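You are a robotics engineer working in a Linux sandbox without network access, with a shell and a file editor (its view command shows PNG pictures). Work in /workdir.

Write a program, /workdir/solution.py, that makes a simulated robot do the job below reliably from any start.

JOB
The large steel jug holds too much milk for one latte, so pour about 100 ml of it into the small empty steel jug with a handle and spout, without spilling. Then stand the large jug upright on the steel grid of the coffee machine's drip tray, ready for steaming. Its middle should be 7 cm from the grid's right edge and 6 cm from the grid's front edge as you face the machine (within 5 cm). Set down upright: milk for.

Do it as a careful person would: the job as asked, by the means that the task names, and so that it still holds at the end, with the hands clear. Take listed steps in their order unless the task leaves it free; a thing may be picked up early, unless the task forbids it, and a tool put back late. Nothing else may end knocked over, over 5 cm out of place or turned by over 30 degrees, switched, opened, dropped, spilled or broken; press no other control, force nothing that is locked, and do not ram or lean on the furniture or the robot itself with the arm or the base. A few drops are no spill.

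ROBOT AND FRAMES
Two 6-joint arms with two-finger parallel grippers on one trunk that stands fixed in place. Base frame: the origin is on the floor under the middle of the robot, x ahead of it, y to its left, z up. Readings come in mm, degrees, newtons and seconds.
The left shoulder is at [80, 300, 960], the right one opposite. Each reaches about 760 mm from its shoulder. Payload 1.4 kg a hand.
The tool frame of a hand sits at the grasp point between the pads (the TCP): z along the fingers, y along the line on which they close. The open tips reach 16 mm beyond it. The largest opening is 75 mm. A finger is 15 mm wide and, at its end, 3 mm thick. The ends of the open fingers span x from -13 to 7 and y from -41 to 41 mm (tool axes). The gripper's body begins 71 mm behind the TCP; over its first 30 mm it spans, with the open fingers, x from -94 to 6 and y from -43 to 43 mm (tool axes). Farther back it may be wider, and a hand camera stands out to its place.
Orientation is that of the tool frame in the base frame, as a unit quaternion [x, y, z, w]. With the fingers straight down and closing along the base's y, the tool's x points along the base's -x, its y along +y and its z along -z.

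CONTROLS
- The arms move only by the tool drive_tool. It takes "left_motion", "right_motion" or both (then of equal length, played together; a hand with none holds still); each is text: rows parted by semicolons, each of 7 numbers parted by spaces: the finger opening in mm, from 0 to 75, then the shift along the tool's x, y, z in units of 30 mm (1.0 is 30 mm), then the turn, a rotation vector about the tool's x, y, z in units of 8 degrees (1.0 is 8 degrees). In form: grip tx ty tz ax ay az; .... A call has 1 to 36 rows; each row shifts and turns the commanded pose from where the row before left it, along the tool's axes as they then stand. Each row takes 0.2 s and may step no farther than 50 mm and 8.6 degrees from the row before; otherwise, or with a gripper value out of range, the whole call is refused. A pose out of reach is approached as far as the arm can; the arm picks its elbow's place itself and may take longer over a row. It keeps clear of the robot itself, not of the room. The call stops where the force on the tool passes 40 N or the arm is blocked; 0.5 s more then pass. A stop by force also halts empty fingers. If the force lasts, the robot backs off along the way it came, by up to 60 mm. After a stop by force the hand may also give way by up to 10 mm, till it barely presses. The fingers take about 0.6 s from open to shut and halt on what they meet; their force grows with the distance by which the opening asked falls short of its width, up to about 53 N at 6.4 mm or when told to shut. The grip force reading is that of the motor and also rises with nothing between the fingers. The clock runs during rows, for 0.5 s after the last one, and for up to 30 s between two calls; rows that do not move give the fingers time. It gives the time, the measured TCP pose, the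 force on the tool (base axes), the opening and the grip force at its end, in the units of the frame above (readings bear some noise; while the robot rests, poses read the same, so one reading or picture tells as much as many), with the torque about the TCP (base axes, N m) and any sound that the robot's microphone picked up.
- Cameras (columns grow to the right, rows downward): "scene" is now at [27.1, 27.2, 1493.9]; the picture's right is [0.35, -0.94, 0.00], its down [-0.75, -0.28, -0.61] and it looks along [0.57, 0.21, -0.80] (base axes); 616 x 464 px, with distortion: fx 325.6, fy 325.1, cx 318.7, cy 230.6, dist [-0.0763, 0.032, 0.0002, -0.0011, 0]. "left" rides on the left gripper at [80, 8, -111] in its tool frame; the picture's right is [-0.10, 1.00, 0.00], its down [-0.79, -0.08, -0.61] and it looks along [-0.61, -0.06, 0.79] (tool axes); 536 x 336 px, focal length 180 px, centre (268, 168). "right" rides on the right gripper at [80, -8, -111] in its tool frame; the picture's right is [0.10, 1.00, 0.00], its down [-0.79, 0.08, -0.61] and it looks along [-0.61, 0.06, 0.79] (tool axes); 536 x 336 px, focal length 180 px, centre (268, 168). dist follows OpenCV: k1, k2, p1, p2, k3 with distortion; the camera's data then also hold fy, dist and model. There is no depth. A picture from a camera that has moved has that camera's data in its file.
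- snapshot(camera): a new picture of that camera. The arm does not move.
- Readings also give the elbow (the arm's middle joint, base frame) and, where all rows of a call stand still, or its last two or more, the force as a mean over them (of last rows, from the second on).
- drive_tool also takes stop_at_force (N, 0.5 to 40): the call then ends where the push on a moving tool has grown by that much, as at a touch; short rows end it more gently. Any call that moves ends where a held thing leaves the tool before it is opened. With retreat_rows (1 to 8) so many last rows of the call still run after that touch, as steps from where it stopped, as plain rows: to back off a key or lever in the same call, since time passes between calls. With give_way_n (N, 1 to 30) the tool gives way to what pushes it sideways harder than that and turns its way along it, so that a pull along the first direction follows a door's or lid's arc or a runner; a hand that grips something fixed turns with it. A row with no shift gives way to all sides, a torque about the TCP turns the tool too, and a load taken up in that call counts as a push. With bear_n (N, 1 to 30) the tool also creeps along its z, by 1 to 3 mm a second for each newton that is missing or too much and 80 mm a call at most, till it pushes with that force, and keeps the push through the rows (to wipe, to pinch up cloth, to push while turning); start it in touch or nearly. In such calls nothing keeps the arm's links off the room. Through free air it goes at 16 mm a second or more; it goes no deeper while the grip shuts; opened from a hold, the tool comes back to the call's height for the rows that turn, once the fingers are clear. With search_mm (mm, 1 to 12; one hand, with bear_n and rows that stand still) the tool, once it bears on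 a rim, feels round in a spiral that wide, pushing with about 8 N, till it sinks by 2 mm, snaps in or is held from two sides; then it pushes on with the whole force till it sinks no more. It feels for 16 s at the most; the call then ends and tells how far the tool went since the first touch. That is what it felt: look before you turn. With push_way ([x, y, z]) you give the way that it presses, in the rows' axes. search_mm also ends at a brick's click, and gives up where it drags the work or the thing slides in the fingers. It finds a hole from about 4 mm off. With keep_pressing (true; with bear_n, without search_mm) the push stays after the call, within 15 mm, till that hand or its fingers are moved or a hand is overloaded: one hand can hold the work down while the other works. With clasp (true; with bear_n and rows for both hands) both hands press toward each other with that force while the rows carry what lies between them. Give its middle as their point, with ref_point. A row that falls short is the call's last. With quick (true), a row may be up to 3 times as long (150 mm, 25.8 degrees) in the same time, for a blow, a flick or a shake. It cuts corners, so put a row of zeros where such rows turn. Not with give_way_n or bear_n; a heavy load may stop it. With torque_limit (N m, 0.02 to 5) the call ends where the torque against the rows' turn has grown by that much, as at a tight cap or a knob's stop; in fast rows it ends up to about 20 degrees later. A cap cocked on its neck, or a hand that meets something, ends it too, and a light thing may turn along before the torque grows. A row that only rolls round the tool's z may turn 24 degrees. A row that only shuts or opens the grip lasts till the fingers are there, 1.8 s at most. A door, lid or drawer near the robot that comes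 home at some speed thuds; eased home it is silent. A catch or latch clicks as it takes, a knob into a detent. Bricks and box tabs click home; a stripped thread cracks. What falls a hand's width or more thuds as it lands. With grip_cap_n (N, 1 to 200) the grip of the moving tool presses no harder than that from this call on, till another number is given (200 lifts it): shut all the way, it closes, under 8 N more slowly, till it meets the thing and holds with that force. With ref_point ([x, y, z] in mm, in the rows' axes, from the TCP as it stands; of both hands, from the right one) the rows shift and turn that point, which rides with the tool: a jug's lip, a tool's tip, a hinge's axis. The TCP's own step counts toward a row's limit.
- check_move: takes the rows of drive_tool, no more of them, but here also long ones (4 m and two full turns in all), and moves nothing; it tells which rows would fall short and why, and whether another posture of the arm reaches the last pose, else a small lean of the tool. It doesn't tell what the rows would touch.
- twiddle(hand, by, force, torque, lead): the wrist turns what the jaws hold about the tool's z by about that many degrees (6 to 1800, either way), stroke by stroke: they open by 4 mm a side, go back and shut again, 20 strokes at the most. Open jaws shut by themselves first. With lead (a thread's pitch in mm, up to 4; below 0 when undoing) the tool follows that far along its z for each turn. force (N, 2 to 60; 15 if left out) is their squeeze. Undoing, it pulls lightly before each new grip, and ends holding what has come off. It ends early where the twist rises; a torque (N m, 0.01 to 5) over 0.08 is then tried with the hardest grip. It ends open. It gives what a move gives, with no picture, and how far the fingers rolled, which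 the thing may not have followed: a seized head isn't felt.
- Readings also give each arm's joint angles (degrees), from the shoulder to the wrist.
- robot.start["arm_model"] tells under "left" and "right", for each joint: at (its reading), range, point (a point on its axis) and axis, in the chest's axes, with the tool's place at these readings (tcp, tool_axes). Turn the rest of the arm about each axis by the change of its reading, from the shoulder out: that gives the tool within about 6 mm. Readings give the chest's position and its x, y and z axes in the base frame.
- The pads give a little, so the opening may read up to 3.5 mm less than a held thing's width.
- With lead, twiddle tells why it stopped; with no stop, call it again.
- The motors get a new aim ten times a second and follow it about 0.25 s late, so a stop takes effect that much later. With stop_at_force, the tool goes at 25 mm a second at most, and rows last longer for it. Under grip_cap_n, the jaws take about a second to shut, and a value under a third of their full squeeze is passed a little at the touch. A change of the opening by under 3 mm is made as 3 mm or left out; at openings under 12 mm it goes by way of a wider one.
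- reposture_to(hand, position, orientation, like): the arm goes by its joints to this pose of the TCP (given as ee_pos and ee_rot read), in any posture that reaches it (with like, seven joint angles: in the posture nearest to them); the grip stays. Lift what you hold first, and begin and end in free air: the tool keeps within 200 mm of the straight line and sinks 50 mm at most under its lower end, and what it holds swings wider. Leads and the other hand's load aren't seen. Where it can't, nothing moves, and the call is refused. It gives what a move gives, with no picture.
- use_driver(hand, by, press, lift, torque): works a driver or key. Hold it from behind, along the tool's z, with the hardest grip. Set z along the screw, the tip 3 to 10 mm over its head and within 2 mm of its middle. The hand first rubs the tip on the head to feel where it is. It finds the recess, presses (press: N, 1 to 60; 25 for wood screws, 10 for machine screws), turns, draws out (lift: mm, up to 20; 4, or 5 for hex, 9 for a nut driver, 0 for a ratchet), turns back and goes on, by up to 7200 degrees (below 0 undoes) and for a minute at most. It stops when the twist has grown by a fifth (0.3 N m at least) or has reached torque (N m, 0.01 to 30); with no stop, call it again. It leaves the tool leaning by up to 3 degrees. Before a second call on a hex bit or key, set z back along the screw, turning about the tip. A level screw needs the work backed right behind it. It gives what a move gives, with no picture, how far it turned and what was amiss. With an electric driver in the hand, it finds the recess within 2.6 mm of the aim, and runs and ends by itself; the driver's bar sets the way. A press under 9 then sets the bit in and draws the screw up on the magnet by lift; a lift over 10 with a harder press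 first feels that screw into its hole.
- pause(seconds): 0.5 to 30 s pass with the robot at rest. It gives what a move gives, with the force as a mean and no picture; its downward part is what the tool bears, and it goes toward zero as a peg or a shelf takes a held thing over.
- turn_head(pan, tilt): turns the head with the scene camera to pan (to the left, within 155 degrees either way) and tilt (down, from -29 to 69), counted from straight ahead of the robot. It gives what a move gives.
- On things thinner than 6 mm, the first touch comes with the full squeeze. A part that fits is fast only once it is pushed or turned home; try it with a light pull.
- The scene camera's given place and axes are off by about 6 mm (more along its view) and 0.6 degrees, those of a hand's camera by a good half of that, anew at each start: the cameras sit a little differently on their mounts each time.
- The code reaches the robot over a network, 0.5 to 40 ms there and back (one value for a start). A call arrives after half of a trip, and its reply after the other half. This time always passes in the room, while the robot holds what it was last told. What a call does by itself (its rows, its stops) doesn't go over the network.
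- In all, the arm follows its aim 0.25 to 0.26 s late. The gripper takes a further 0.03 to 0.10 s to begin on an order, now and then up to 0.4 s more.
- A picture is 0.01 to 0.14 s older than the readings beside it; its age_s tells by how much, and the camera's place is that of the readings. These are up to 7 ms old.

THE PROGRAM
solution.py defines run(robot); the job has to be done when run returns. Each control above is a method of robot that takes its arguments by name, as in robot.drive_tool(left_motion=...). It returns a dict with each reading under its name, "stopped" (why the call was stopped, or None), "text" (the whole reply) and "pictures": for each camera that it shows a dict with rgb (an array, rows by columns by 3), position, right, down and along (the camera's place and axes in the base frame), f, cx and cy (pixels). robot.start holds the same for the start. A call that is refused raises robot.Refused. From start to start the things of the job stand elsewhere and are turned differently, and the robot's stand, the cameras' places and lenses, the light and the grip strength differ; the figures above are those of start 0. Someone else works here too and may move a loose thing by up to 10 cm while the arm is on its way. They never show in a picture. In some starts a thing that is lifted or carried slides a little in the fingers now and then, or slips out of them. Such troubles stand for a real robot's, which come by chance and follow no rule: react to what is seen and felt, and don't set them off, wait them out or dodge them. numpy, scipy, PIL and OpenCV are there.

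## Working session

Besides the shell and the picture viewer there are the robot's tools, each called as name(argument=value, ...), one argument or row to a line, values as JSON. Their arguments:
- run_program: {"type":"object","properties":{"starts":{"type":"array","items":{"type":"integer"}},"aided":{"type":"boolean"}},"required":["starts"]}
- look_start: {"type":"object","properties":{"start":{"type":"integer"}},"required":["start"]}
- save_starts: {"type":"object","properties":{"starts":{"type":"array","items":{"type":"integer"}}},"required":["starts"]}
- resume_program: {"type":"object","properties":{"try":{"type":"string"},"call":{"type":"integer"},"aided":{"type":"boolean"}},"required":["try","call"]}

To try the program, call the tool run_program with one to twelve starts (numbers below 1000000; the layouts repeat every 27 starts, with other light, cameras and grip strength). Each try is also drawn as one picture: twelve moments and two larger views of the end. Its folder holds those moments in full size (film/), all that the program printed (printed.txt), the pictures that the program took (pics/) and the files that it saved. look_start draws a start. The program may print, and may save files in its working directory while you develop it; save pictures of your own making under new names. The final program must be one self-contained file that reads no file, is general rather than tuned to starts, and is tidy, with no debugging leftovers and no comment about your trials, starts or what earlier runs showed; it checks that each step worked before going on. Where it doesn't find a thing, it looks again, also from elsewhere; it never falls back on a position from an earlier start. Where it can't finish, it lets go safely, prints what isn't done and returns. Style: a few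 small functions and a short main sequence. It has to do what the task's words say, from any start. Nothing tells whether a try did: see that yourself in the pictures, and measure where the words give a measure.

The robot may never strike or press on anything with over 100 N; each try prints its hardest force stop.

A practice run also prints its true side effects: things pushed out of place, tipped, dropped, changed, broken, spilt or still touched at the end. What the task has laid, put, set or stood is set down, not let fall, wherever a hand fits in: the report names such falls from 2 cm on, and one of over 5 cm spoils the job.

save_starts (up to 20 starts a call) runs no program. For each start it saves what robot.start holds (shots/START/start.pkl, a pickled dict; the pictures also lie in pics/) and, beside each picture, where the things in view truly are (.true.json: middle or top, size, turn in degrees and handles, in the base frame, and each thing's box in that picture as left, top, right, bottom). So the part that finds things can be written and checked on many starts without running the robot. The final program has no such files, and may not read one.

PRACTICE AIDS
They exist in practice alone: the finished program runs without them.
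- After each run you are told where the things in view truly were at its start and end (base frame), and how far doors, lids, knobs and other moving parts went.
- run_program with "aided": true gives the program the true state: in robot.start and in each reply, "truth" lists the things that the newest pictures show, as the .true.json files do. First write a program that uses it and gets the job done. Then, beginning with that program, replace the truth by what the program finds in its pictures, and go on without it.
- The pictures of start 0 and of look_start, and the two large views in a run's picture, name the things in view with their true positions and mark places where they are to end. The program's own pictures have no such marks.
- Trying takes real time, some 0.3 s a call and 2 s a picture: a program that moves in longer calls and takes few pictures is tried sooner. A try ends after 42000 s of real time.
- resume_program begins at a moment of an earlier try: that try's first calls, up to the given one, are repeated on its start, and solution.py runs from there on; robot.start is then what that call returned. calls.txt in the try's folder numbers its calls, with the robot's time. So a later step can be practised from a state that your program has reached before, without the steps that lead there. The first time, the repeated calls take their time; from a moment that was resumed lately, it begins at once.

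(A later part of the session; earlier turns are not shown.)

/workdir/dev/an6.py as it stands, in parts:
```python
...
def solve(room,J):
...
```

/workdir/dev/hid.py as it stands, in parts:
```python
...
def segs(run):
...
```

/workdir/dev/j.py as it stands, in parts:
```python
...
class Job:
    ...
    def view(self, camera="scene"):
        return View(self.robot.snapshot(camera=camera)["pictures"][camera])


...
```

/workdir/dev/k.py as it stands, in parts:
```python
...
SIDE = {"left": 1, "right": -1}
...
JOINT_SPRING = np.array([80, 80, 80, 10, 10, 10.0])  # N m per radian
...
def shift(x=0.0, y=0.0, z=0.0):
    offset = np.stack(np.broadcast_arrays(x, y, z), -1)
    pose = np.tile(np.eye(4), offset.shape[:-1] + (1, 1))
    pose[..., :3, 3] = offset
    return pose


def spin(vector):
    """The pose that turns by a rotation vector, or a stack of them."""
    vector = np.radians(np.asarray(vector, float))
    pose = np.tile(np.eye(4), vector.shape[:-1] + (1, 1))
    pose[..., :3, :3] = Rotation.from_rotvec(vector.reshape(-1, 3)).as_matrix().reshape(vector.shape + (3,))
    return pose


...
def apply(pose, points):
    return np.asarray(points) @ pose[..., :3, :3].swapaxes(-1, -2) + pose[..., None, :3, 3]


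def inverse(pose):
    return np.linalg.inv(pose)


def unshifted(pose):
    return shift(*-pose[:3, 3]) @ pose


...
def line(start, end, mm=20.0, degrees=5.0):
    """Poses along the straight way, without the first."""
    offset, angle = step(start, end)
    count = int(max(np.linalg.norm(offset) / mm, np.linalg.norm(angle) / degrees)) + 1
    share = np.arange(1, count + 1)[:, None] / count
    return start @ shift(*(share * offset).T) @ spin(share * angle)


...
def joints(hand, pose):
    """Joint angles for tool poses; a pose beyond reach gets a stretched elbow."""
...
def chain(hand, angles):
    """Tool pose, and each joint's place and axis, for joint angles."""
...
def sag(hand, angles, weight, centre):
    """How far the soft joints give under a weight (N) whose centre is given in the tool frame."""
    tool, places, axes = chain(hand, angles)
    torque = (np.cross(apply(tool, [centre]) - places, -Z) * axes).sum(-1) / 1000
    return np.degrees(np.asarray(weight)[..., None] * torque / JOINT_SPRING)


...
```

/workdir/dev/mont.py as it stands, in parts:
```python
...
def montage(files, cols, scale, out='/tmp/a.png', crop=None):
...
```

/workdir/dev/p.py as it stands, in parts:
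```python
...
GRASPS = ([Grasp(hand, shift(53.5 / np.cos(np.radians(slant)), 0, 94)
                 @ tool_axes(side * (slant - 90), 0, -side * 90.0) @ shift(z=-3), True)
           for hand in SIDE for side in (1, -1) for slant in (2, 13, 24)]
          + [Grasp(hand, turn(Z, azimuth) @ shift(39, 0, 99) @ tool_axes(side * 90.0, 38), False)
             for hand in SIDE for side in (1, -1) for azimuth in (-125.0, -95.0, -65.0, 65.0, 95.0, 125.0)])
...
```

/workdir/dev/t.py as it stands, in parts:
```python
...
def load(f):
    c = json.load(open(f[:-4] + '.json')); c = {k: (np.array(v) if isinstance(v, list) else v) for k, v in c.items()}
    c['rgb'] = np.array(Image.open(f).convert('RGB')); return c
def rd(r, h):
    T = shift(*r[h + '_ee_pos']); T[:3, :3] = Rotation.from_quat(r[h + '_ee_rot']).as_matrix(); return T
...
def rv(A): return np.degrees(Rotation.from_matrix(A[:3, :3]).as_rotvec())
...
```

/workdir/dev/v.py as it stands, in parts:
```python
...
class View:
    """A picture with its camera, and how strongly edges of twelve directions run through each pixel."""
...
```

```bash
cd /workdir/dev; cat > hid3.py <<'E'
from hid import *
HP=[73.8,0,66]
for run in sys.argv[1:]:
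  for h,S in segs(run):
    S=[s for s in S if s[0]<290]
    if len(S)<12: continue
    T=np.array([s[1] for s in S]); q=joints(h,T); C=np.array([s[2]['centre'] for s in S]); H=np.array([s[2]['handles'][0] for s in S]); ti=np.array([s[2]['tilt'] for s in S]); 
    G=GRASPS[0 if h=='left' else 9].tool; cen_=apply(inverse(G),[(3,0,40)])[0]
    tau=np.radians(sag(h,q,4.0*np.ones(len(q)),cen_))*JOINT_SPRING
    for mode in ['r','rd','rb']:
        def res(p):
            if mode=='r': tool=chain(h,q+np.r_[0,0,0,p[3:6]])[0]; tool[:,:3,3]=T[:,:3,3]+p[:3]*5
            if mode=='rd': tool=shift(*p[:3]*5)@chain(h,q+np.r_[p[12:15],p[3:6]])[0]
            if mode=='rb': tool=shift(*p[:3]*5)@spin(p[12:15])@chain(h,q+np.r_[0,0,0,p[3:6]])[0]
            J=tool@shift(*p[6:9])@spin(p[9:12])@inverse(G)
            return np.r_[(apply(J,[[10.3,0,55]])[:,0]-C).ravel(),(apply(J,[HP])[:,0]-H).ravel(),2*(np.degrees(np.arccos(J[:,2,2]))-ti),p[:6]/3,p[6:9]/3,p[9:12]/[1.5,20,1.5],p[12:]/2]
        s=least_squares(res,np.zeros(15)+.01); r=s.fun; n=len(S)
        print(run,h,n,mode,'rms pos %.1f tilt %.1f'%(r[:6*n].std(),r[6*n:7*n].std()/2),'off',s.x[:3]*5,'d',s.x[3:6],'hand',s.x[6:12],s.x[12:])
E
python hid3.py 008_start3 013_start3 013_start1 007_start22
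```

```text
008_start3 left 22 r rms pos 2.5 tilt 0.6 off [14.7 -4.4 -9. ] d [ 2.7  1.4 -2. ] hand [ 4.4 12.2  5.3  0.2 11.2  0.5] [0. 0. 0.]
008_start3 left 22 rd rms pos 2.3 tilt 0.6 off [11.  -5.8 -4.3] d [ 3.6 -1.8 -3.3] hand [ 0.3  9.   5.7  0.2  8.6 -0.9] [-0.4  0.6 -1.4]
008_start3 left 22 rb rms pos 2.4 tilt 0.6 off [15.4  1.5 -1.3] d [ 2.6 -1.6 -3.2] hand [ 0.8 10.5  5.7  0.4  8.7 -1.2] [0.4 0.  0.3]
013_start3 left 24 r rms pos 2.9 tilt 0.3 off [ 10.3  -5.5 -12.5] d [ 3.1  1.3 -1.6] hand [-7.4  9.9 -6.3  0.4 10.5  0.5] [0. 0. 0.]
013_start3 left 24 rd rms pos 2.5 tilt 0.3 off [ 7.5 -4.9 -1.8] d [ 3.8  0.7 -2.7] hand [-5.4  6.5 -7.   0.9  9.8 -0.5] [ 0.1  0.7 -0.8]
013_start3 left 24 rb rms pos 2.5 tilt 0.4 off [-0.8 13.9 -1.9] d [ 2.9  1.2 -2.1] hand [-4.8  6.9 -7.   1.  10.  -0.7] [ 0.9  0.5 -0.4]
013_start1 right 27 r rms pos 1.1 tilt 0.5 off [-8.3  1.1  3.4] d [-1.9 -0.  -3. ] hand [ 8.9 -9.2  7.8  0.8 16.3 -0.6] [0. 0. 0.]
013_start1 right 27 rd rms pos 1.0 tilt 0.4 off [-5.7  2.8  0.3] d [-1.  -1.4 -3.5] hand [ 8.7 -5.5  7.7  0.1 15.3  0.2] [-0.6 -0.4  0.6]
013_start1 right 27 rb rms pos 0.8 tilt 0.4 off [ -1.2 -11.8  -4.1] d [-0.9 -1.1 -3.1] hand [ 7.6 -6.2  6.7  0.2 15.3  0.5] [-0.8 -0.2 -0.4]
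007_start22 left 36 r rms pos 1.7 tilt 0.8 off [-15.3  -4.6  19.2] d [-2.  -3.7 -0.8] hand [-5.3 10.2 -1.6 -5.2  3.8  0. ] [0. 0. 0.]
007_start22 left 36 rd rms pos 1.1 tilt 0.4 off [-19.4  -6.6   6.9] d [-2.5  3.2 -1.4] hand [-4.3  6.5 -2.5  1.4 10.7 -0.8] [ 0.6  0.5 -0.5]
007_start22 left 36 rb rms pos 1.2 tilt 0.4 off [-26.9  -1.6   8.2] d [-3.   3.6 -1.4] hand [-2.6  8.  -2.3  1.2 11.  -1.1] [ 0.2  0.3 -0.6]
```

```bash
cd /workdir/dev; cat > man.py <<'E'
from lg import *
from p import *
from scipy.optimize import least_squares
def room_turn(view, mask, dbg=None, s1=1.2, s2=2.5):
    pic=view.picture
    gx, gy = gaussian_filter(view.grey, s1, order=(0,1)), gaussian_filter(view.grey, s1, order=(1,0))
    square = (gx + 1j*gy)**2
    mean = gaussian_filter(square, s2); power = gaussian_filter(np.abs(square), s2)
    ok = (np.abs(mean) > 0.93*power) & (np.abs(square) > np.maximum(power, 0.012**2)) & mask
    ok[:5]=ok[-5:]=ok[:,:5]=ok[:,-5:]=False
    v,u = np.nonzero(ok); a = np.angle(mean[ok])/2
    axes = np.array([pic['right'],pic['down'],pic['along']])
    rays = np.c_[(u+.5-pic['cx'])/pic['f'], (v+.5-pic['cy'])/pic['f'], np.ones(len(u))]
    normals = np.cross(rays, np.c_[-np.sin(a), np.cos(a), 0*a]) @ axes
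    normals /= np.linalg.norm(normals,axis=1)[:,None]
    R=np.eye(4)
    for width in np.geomspace(6,0.8,25):
        n = apply(R, normals); k = np.abs(n).argmin(1); r = np.degrees(n[np.arange(len(n)),k])
        w = 1/(1+(r/width)**2)**2
        J = np.cross(n, np.eye(3)[k])
        H=(J.T*w)@J
        R = spin(np.linalg.solve(H + 2*np.eye(3), -(J.T*w)@r - 2*rv(R)*width**2/9)) @ R
    if dbg is not None:
        im=pic['rgb'].copy(); im[v,u]=np.where((np.abs(r)<1.2)[:,None],255*np.eye(3)[k],(255,255,0)); im[~mask]//=2; dbg.append(im)
    return R, np.linalg.eigvalsh(H)
def mask_of(pic,hand,held):
    v,u=np.mgrid[:336,:536]
    m=~((np.abs(u-268)<112)&(v>150))
    if held: m&=~((v<185)&((u-268)*SIDE[hand]>-70))
    return m
if __name__=='__main__':
    ims=[]
    for run in sys.argv[1:]:
        L=pickle.load(open('../runs/'+run+'/log.pkl','rb')); fs=sorted(f for f in glob.glob('../runs/'+run+'/pics/*.png') if not os.path.basename(f).startswith('000')); k=-1; last={}
        for e in L:
            if e['call']=='snapshot':
                k+=1; f=fs[k]; h=e['kw']['camera']
                if h=='scene': continue
                m=last; T=rd(m,h); pic=load(f); held=m[h+'_opening']<10
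                R,ev=room_turn(View(pic),mask_of(pic,h,held),ims)
                q=joints(h,T); _,_,ax=chain(h,q); w=rv(R)
                d=np.linalg.solve(np.c_[ax[3],ax[4],ax[5]],w)
                t=[t for t in e['r'].get('truth',[]) if t['name']=='milk jug']; Tt=R@unshifted(T)
                print(run[:3],os.path.basename(f)[:5],'held' if held else '    ','w',w,'d456',d,'q5 %.0f'%q[4],'ev',ev.round(),'tilt read %.1f est %.1f true %s'%(np.degrees(np.arccos(abs(T[2,1]))),np.degrees(np.arccos(abs(Tt[2,1]))),t[0]['tilt'] if t else '') if held else '')
            elif 'r' in e and 'left_ee_pos' in e['r']: last=e['r']
    montage(ims[::max(1,len(ims)//11)][:12],3,1)
E
python man.py 007_start22 013_start22 008_start3 013_start3 013_start1
```

```text
007 010_l      w [-1.6 -4.3  1.8] d456 [-4.9  1.8 -1.1] q5 111 ev [ 54. 220. 997.] 
007 014_l      w [-1.  -4.4  1.8] d456 [-4.6  1.8 -0.9] q5 100 ev [ 64. 265. 917.] 
007 019_l      w [-1.4 -4.4  2.1] d456 [-4.6  2.1 -0.5] q5 100 ev [ 69. 205. 793.] 
007 022_l held w [-1.3 -4.3  1.8] d456 [-4.6  1.8 -0.5] q5 100 ev [ 54. 157. 846.] tilt read 0.3 est 4.5 true 3
007 029_l held w [-0.8 -4.8  2.3] d456 [-4.9  2.4 -1.2] q5 100 ev [ 80. 158. 763.] tilt read 0.6 est 4.4 true 3
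007 037_l held w [-0.4 -4.2  1.4] d456 [-4.2  1.4 -1.4] q5 100 ev [ 41. 271. 676.] tilt read nan est 4.2 true 4
007 044_l held w [-1.8 -4.6  1.3] d456 [-7.7  1.3 -4.3] q5 143 ev [ 11. 401. 666.] tilt read 0.2 est 5.0 true 3
007 051_l held w [-1.  -3.1 -1.4] d456 [-3.6 -1.4 -1.5] q5 113 ev [ 51.  82. 256.] tilt read 0.3 est 3.0 true 4
007 056_l held w [-0.1 -6.   4.8] d456 [-7.3  4.8  4.1] q5 56 ev [ 12.  43. 224.] tilt read 0.1 est 6.0 true 4
007 062_l held w [ 2.2 -3.2  1.7] d456 [-3.6  1.6 -0.4] q5 57 ev [ 96. 208. 356.] tilt read 29.9 est 32.6 true 32
007 066_l held w [ 0.4 -0.3  2.8] d456 [-0.1  2.7 -0.7] q5 57 ev [ 23. 138. 497.] tilt read 40.3 est 40.8 true 43
007 070_l held w [ 0.7 -0.5  2.7] d456 [-0.3  2.6 -0.9] q5 57 ev [ 28. 139. 512.] tilt read 44.1 est 44.9 true 46
007 074_l held w [ 1.1 -4.   1.6] d456 [-4.5  1.8  0.9] q5 58 ev [ 77. 100. 565.] tilt read 48.3 est 50.2 true 50
007 081_l held w [ 1.8 -3.6  1.4] d456 [-4.   1.4 -0.1] q5 58 ev [ 87. 112. 535.] tilt read 52.5 est 54.9 true 54
007 085_l held w [ 1.3 -4.1  1.5] d456 [-4.5  1.6  0.6] q5 58 ev [ 66. 131. 609.] tilt read 55.0 est 57.0 true 57
007 088_l held w [ 5.5 -3.3  4.1] d456 [-3.8  4.  -3.4] q5 57 ev [ 43.  80. 266.] tilt read 1.0 est 7.4 true 5
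007 094_l held w [-2.4 -1.8  1.2] d456 [-3.   1.2 -0. ] q5 143 ev [ 47. 365. 665.] tilt read 0.2 est 3.2 true 4
007 102_l held w [-0.6 -0.5  0.4] d456 [-0.3  0.4  0.5] q5 129 ev [ 70. 145. 428.] tilt read 0.1 est 0.8 true 4
007 108_l held w [-0.4  3.1  1.7] d456 [3.7 1.7 1.4] q5 124 ev [147. 166. 886.] tilt read 0.2 est 3.2 true 3
007 112_l held w [-1.6  6.6  1.7] d456 [8.2 1.6 3.9] q5 124 ev [152. 213. 849.] tilt read 1.7 est 8.4 true 2
007 116_l      w [-0.9  2.1  2.1] d456 [3.1 2.  2.1] q5 128 ev [ 83. 505. 622.] 
013 010_l      w [-1.4 -3.1  2.4] d456 [-3.4  2.4 -0. ] q5 93 ev [  92.  240. 1203.] 
013 013_l      w [-1.8 -9.7  2.5] d456 [-9.7  2.6 -1.2] q5 87 ev [ 116.  251. 1140.] 
008 010_r      w [-0.2  1.5 -0.5] d456 [1.3 0.5 0.3] q5 43 ev [ 84.  94. 211.] 
008 017_r      w [-1.1 -1.6 -4.4] d456 [ 0.8  4.2 -2.9] q5 47 ev [ 66. 108. 219.] 
008 040_l      w [1.5 2.5 0.6] d456 [ 3.9  0.6 -1.6] q5 43 ev [ 169.  773. 1417.] 
008 045_l      w [1.4 2.3 0.5] d456 [ 3.7  0.5 -1.6] q5 43 ev [  80.  206. 1203.] 
008 129_r      w [0.3 2.9 1.6] d456 [ 3.3 -1.6 -0.8] q5 53 ev [ 79. 233. 724.] 
008 132_r      w [1.1 1.1 0.7] d456 [ 1.  -0.8  0.6] q5 48 ev [ 53. 185. 339.] 
008 156_r      w [1.  3.6 0.3] d456 [ 3.8 -0.3 -0.1] q5 57 ev [ 83. 234. 848.] 
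008 160_r      w [ 1.5 -0.5 -0.3] d456 [-1.2  0.   2.1] q5 50 ev [ 70. 155. 331.] 
008 174_r      w [1.5 3.5 0.1] d456 [ 3.5 -0.1  0.5] q5 55 ev [ 77. 237. 805.] 
008 180_r      w [1.2 0.8 0. ] d456 [ 0.6 -0.2  1.1] q5 51 ev [ 72. 164. 331.] 
013 010_r      w [ 1.1  2.5 -1.5] d456 [0.8 1.5 2.2] q5 59 ev [108. 139. 232.] 
013 012_r      w [ 7.9 -1.  -7.9] d456 [-7.9  7.8  7.8] q5 62 ev [ 44. 168. 238.] 
013 037_l      w [4.2 0.3 0. ] d456 [ 2.4  0.1 -2.7] q5 109 ev [ 116.  237. 1222.] 
013 039_l      w [3.2 1.1 1.8] d456 [ 2.5  1.8 -1.5] q5 115 ev [ 80. 177. 933.] 
013 009_r      w [-1.4  0.2  1.5] d456 [ 0.1 -0.3 -2. ] q5 107 ev [168. 381. 868.] 
013 011_r      w [ 0.1  0.3 -0.4] d456 [0.3 0.2 0.4] q5 106 ev [ 203.  308. 1064.] 
013 040_l      w [-1.3 -9.1  0. ] d456 [-1.9  0.1 -7.5] q5 31 ev [271. 385. 683.] 
013 042_l      w [-2.6 -5.7  2. ] d456 [-4.4  2.1 -2. ] q5 35 ev [162. 382. 600.] 
013 069_l      w [-2.1 -8.  -1.1] d456 [ 0.  -1.2 -8.3] q5 35 ev [252. 312. 573.] 
013 071_l      w [-0.4 -7.7 -5.1] d456 [  3.8  -4.7 -10.8] q5 35 ev [101. 196. 386.] 
013 094_r      w [-1.7 -0.1  1.2] d456 [-5.8 -1.2 -6.9] q5 168 ev [121. 606. 827.] 
013 096_r      w [-1.3  0.6  0.8] d456 [-4.3 -0.7 -5.7] q5 172 ev [ 88. 512. 715.] /workdir/dev/man.py:44: RuntimeWarning: invalid value encountered in arccos
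  print(run[:3],os.path.basename(f)[:5],'held' if held else '    ','w',w,'d456',d,'q5 %.0f'%q[4],'ev',ev.round(),'tilt read %.1f est %.1f true %s'%(np.degrees(np.arccos(abs(T[2,1]))),np.degrees(np.arccos(abs(Tt[2,1]))),t[0]['tilt'] if t else '') if held else '')
```

View /tmp/a.png

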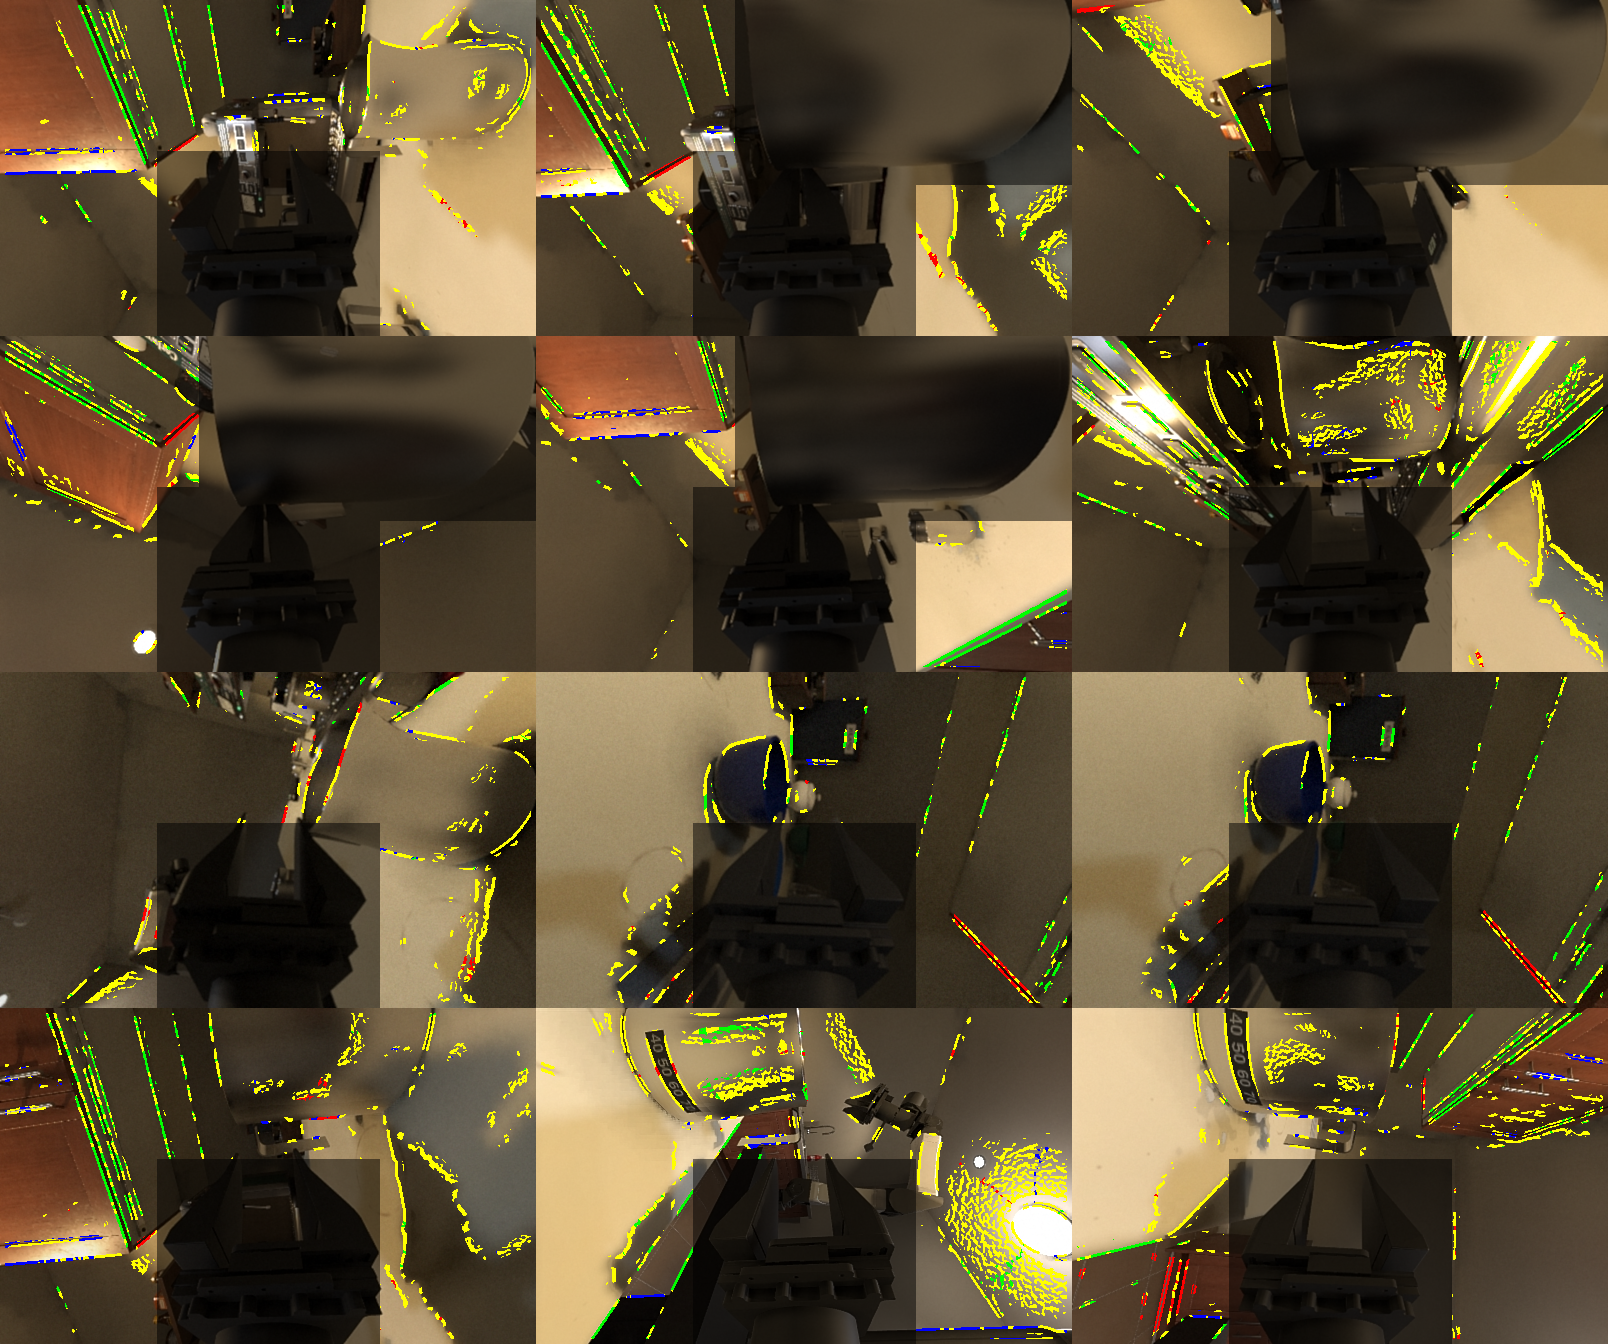

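```bash
cd /workdir/dev; python -c "import cv2;print(cv2.__version__, hasattr(cv2,'createLineSegmentDetector'))"; cat > man2.py <<'E'
from lg import *
from p import *
def room_lines(pic, dbg=None):
    grey = (255 * (pic['rgb'].mean(2) / 255) ** 0.6).astype(np.uint8)
    ends = cv2.createLineSegmentDetector().detect(grey)[0].reshape(-1, 2, 2)
    length = np.linalg.norm(ends[:, 0] - ends[:, 1], axis=1); middle = ends.mean(1)
    keep = (length > 18) & ((np.abs(middle[:, 0] - 268) > 112) | (middle[:, 1] < 150))
    rays = np.dstack([(ends + 0.5 - [pic['cx'], pic['cy']]) / pic['f'], np.ones((len(ends), 2))]) @ np.array([pic['right'], pic['down'], pic['along']])
    normals = np.cross(rays[:, 0], rays[:, 1]); normals /= np.linalg.norm(normals, axis=1)[:, None]
    return normals[keep], length[keep], ends[keep]
PRI=np.array([.5,.7,.7,3,2,3])
def solve(hand,obs):
    d=np.zeros(6)
    for width in np.geomspace(5,0.5,25):
        H=np.diag(1/PRI**2)*.5; g=-H@d; info=[]
        for q,n0,l,_ in obs:
            T,_,ax=chain(hand,q+d); n=n0@chain(hand,q)[0][:3,:3]@T[:3,:3].T
            k=np.abs(n).argmin(1); r=np.degrees(n[np.arange(len(n)),k]); w=np.minimum(l/60,1.5)**2/(1+(r/width)**2)**2/(width**2+.25)
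            J=np.cross(n,np.eye(3)[k])@ax.T; H=H+(J.T*w)@J; g=g-(J.T*w)@r; info.append((k,r))
        d=d+np.linalg.solve(H,g)
    return d,np.sqrt(np.diag(np.linalg.inv(H))),info
def pics(run):
    L=pickle.load(open('../runs/'+run+'/log.pkl','rb')); fs=sorted(f for f in glob.glob('../runs/'+run+'/pics/*.png') if not os.path.basename(f).startswith('000')); k=-1; last={}
    for e in L:
        if e['call']=='snapshot':
            k+=1; h=e['kw']['camera']
            if h!='scene': yield h,fs[k],last,e['r']
        elif 'r' in e and 'left_ee_pos' in e['r']: last=e['r']
if __name__=='__main__':
    ims=[]
    for run in sys.argv[1:]:
      for hand in SIDE:
        obs=[]; P=[]
        for h,f,m,r in pics(run):
            if h!=hand: continue
            pic=load(f); q=joints(h,rd(m,h)); obs.append((q,*room_lines(pic))); P.append(pic)
            d,s,_=solve(h,obs[-1:]); d2,s2,info=solve(h,obs); T=chain(h,q+d2)[0]; t=[t for t in r.get('truth',[]) if t['name']=='milk jug']
            print(run[:3],os.path.basename(f)[:5],'one',np.r_[d[1:4].sum(),d[4:]],s[3:],'all',np.r_[d2[1:4].sum(),d2[4:]],s2[3:],'tilt %.1f true %s'%(np.degrees(np.arccos(abs(T[2,1]))),t[0]['tilt']) if m[h+'_opening']<10 else '')
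        for pic,o,(k,r) in zip(P,obs,info if obs else []):
            im=pic['rgb'].copy()
            for e,kk,rr in zip(o[3],k,r): cv2.line(im,*[tuple(int(a) for a in p) for p in e],tuple(int(c) for c in 255*np.eye(3)[kk]) if abs(rr)<.8 else (255,255,0),1)
            ims.append(im)
    montage(ims[::max(1,len(ims)//9)][:9],3,1)
E
python man2.py 007_start22 013_start22 008_start3 013_start3 013_start1
```

```text
4.12.0 True
007 010_l one [-3.5  1.5 -0.3] [1.6 0.8 0.7] all [-3.5  1.5 -0.3] [1.6 0.8 0.7] 
007 014_l one [-3.4  1.4 -0.1] [1.6 0.8 0.6] all [-3.4  1.4 -0.2] [1.5 0.7 0.5] 
007 019_l one [-3.7  1.2 -0.3] [1.5 0.8 0.6] all [-3.7  1.3 -0.4] [1.4 0.7 0.4] 
007 022_l one [-3.7  1.2 -0.4] [1.5 0.8 0.6] all [-3.7  1.2 -0.4] [1.4 0.7 0.3] tilt 3.6 true 3
007 029_l one [-3.3  1.2 -0.9] [1.5 0.8 0.5] all [-3.7  1.3 -0.5] [1.4 0.7 0.3] tilt 3.2 true 3
007 037_l one [-3.1  1.4 -0.6] [1.6 0.8 0.7] all [-3.8  1.3 -0.6] [1.4 0.7 0.3] tilt 3.7 true 4
007 044_l one [-4.1  1.3 -1.2] [1.5 0.7 0.8] all [-3.7  1.3 -0.6] [1.4 0.7 0.3] tilt 3.2 true 3
007 051_l one [-3.6  0.8 -1.7] [1.5 0.9 0.5] all [-3.7  1.3 -0.7] [1.4 0.7 0.3] tilt 3.2 true 4
007 056_l one [-2.9  0.4 -0.2] [1.8 1.1 0.8] all [-3.6  1.3 -0.6] [1.4 0.7 0.2] tilt 3.9 true 4
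007 062_l one [-3.6  1.3  0.2] [1.4 0.8 0.5] all [-3.1  1.4 -0.2] [1.3 0.7 0.1] tilt 32.1 true 32
007 066_l one [-2.6  1.2 -0.4] [1.8 0.9 0.8] all [-3.1  1.4 -0.2] [1.3 0.7 0.1] tilt 42.4 true 43
007 070_l one [-3.7  1.4  0.3] [1.6 0.8 0.5] all [-3.1  1.5 -0.2] [1.3 0.7 0.1] tilt 46.2 true 46
007 074_l one [-3.9  1.5  0.4] [1.5 0.8 0.6] all [-3.1  1.5 -0.2] [1.3 0.7 0.1] tilt 50.3 true 50
007 081_l one [-3.7  1.3  0.1] [1.4 0.8 0.6] all [-3.1  1.6 -0.2] [1.3 0.6 0.1] tilt 54.4 true 54
007 085_l one [-3.8  1.4  0.2] [1.4 0.8 0.5] all [-3.2  1.7 -0.2] [1.3 0.6 0.1] tilt 56.9 true 57
007 088_l one [-2.5 -0.9 -0.5] [2.2 1.  1.2] all [-3.2  1.7 -0.2] [1.3 0.6 0.1] tilt 4.2 true 5
007 094_l one [-3.8  1.2 -1. ] [1.6 0.8 0.8] all [-3.1  1.7 -0.2] [1.3 0.6 0.1] tilt 3.2 true 4
007 102_l one [-3.1  1.1 -0.3] [1.5 0.8 0.7] all [-3.1  1.7 -0.2] [1.3 0.6 0.1] tilt 3.1 true 4
007 108_l one [0.9 1.2 0.6] [1.5 0.7 0.6] all [-3.1  1.7 -0.3] [1.3 0.6 0.1] tilt 2.9 true 3
007 112_l one [-2.3  1.3 -0.1] [1.6 0.7 0.7] all [-3.1  1.7 -0.3] [1.3 0.6 0.1] tilt 1.3 true 2
007 116_l one [-0.1  1.3  0.7] [1.6 0.7 0.5] all [-3.1  1.7 -0.3] [1.3 0.6 0.1] 
013 010_l one [-3.8  1.2 -0.6] [1.5 0.8 0.4] all [-3.8  1.2 -0.6] [1.5 0.8 0.4] 
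013 013_l one [-3.3  1.1 -0.4] [1.6 0.8 0.4] all [-3.7  1.2 -0.5] [1.4 0.7 0.3] 
008 040_l one [ 2.4  0.7 -1.4] [1.4 0.7 0.3] all [ 2.4  0.7 -1.4] [1.4 0.7 0.3] 
008 045_l one [ 2.5  0.4 -1.2] [1.5 0.7 0.4] all [ 2.4  0.6 -1.3] [1.4 0.7 0.3] 
008 010_r one [ 1.7 -0.   0.1] [1.5 0.9 0.8] all [ 1.7 -0.   0.1] [1.5 0.9 0.8] 
008 017_r one [-1.1  0.4 -3.3] [1.5 1.  0.9] all [-1.7 -0.1 -2.3] [1.5 0.8 0.7] 
008 129_r one [ 3.6 -0.1 -0. ] [1.4 0.9 0.5] all [3.5 0.1 0.3] [1.4 0.8 0.4] 
008 132_r one [ 1.2 -0.6  0.5] [1.7 0.8 1. ] all [ 1.7 -0.6  0.2] [1.4 0.7 0.4] 
008 156_r one [ 3.4 -0.3 -0.2] [1.4 0.8 0.5] all [ 2.8 -0.8 -0.5] [1.4 0.7 0.3] 
008 160_r one [ 2.1 -0.9 -0. ] [1.6 0.8 0.8] all [ 2.8 -1.1 -0.7] [1.4 0.7 0.3] 
008 174_r one [ 3.4 -0.4 -0.2] [1.4 0.9 0.5] all [ 2.9 -1.  -0.6] [1.4 0.6 0.2] 
008 180_r one [ 1.2 -0.6  0.6] [1.5 0.8 0.8] all [ 2.7 -1.1 -0.6] [1.3 0.6 0.2] 
013 037_l one [ 2.6  0.  -2.7] [1.5 0.8 0.6] all [ 2.6  0.  -2.7] [1.5 0.8 0.6] 
013 039_l one [ 2.7  0.3 -2.3] [1.4 0.8 0.6] all [ 2.7  0.1 -2.5] [1.4 0.7 0.5] 
013 010_r one [1.3 0.1 0.4] [1.5 1.  0.6] all [1.3 0.1 0.4] [1.5 1.  0.6] 
013 012_r one [-0.7  0.1 -1.6] [1.6 1.4 1.4] all [1.5 0.3 0.3] [1.4 0.9 0.5] 
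013 040_l one [-2.3 -0.2 -7. ] [1.4 0.8 0.7] all [-2.3 -0.2 -7. ] [1.4 0.8 0.7] 
013 042_l one [-3.4  0.3 -3.1] [1.4 1.  1. ] all [-2.4 -0.2 -6.9] [1.4 0.8 0.6] 
013 069_l one [-3.1  0.4 -5.8] [1.9 1.1 1.2] all [-2.5 -0.  -6.5] [1.4 0.7 0.5] 
013 071_l one [-3.5 -0.3 -3.2] [2.4 1.5 2.3] all [-2.5 -0.  -6.5] [1.4 0.7 0.5] 
013 009_r one [-0.7 -0.5 -2.7] [1.4 0.6 0.7] all [-0.7 -0.5 -2.7] [1.4 0.6 0.7] 
013 011_r one [ 1.2 -0.4  0. ] [1.4 0.6 0.8] all [-0.2 -0.7 -2.6] [1.4 0.6 0.6] 
013 094_r one [-1.6 -0.4 -3.1] [2.2 0.8 1.9] all [-1.  -0.4 -2.5] [1.4 0.3 0.4] 
013 096_r one [ 0.  -0.3 -1.3] [2.9 0.7 2.8] all [-1.1 -0.4 -2.6] [1.4 0.3 0.3] 
```

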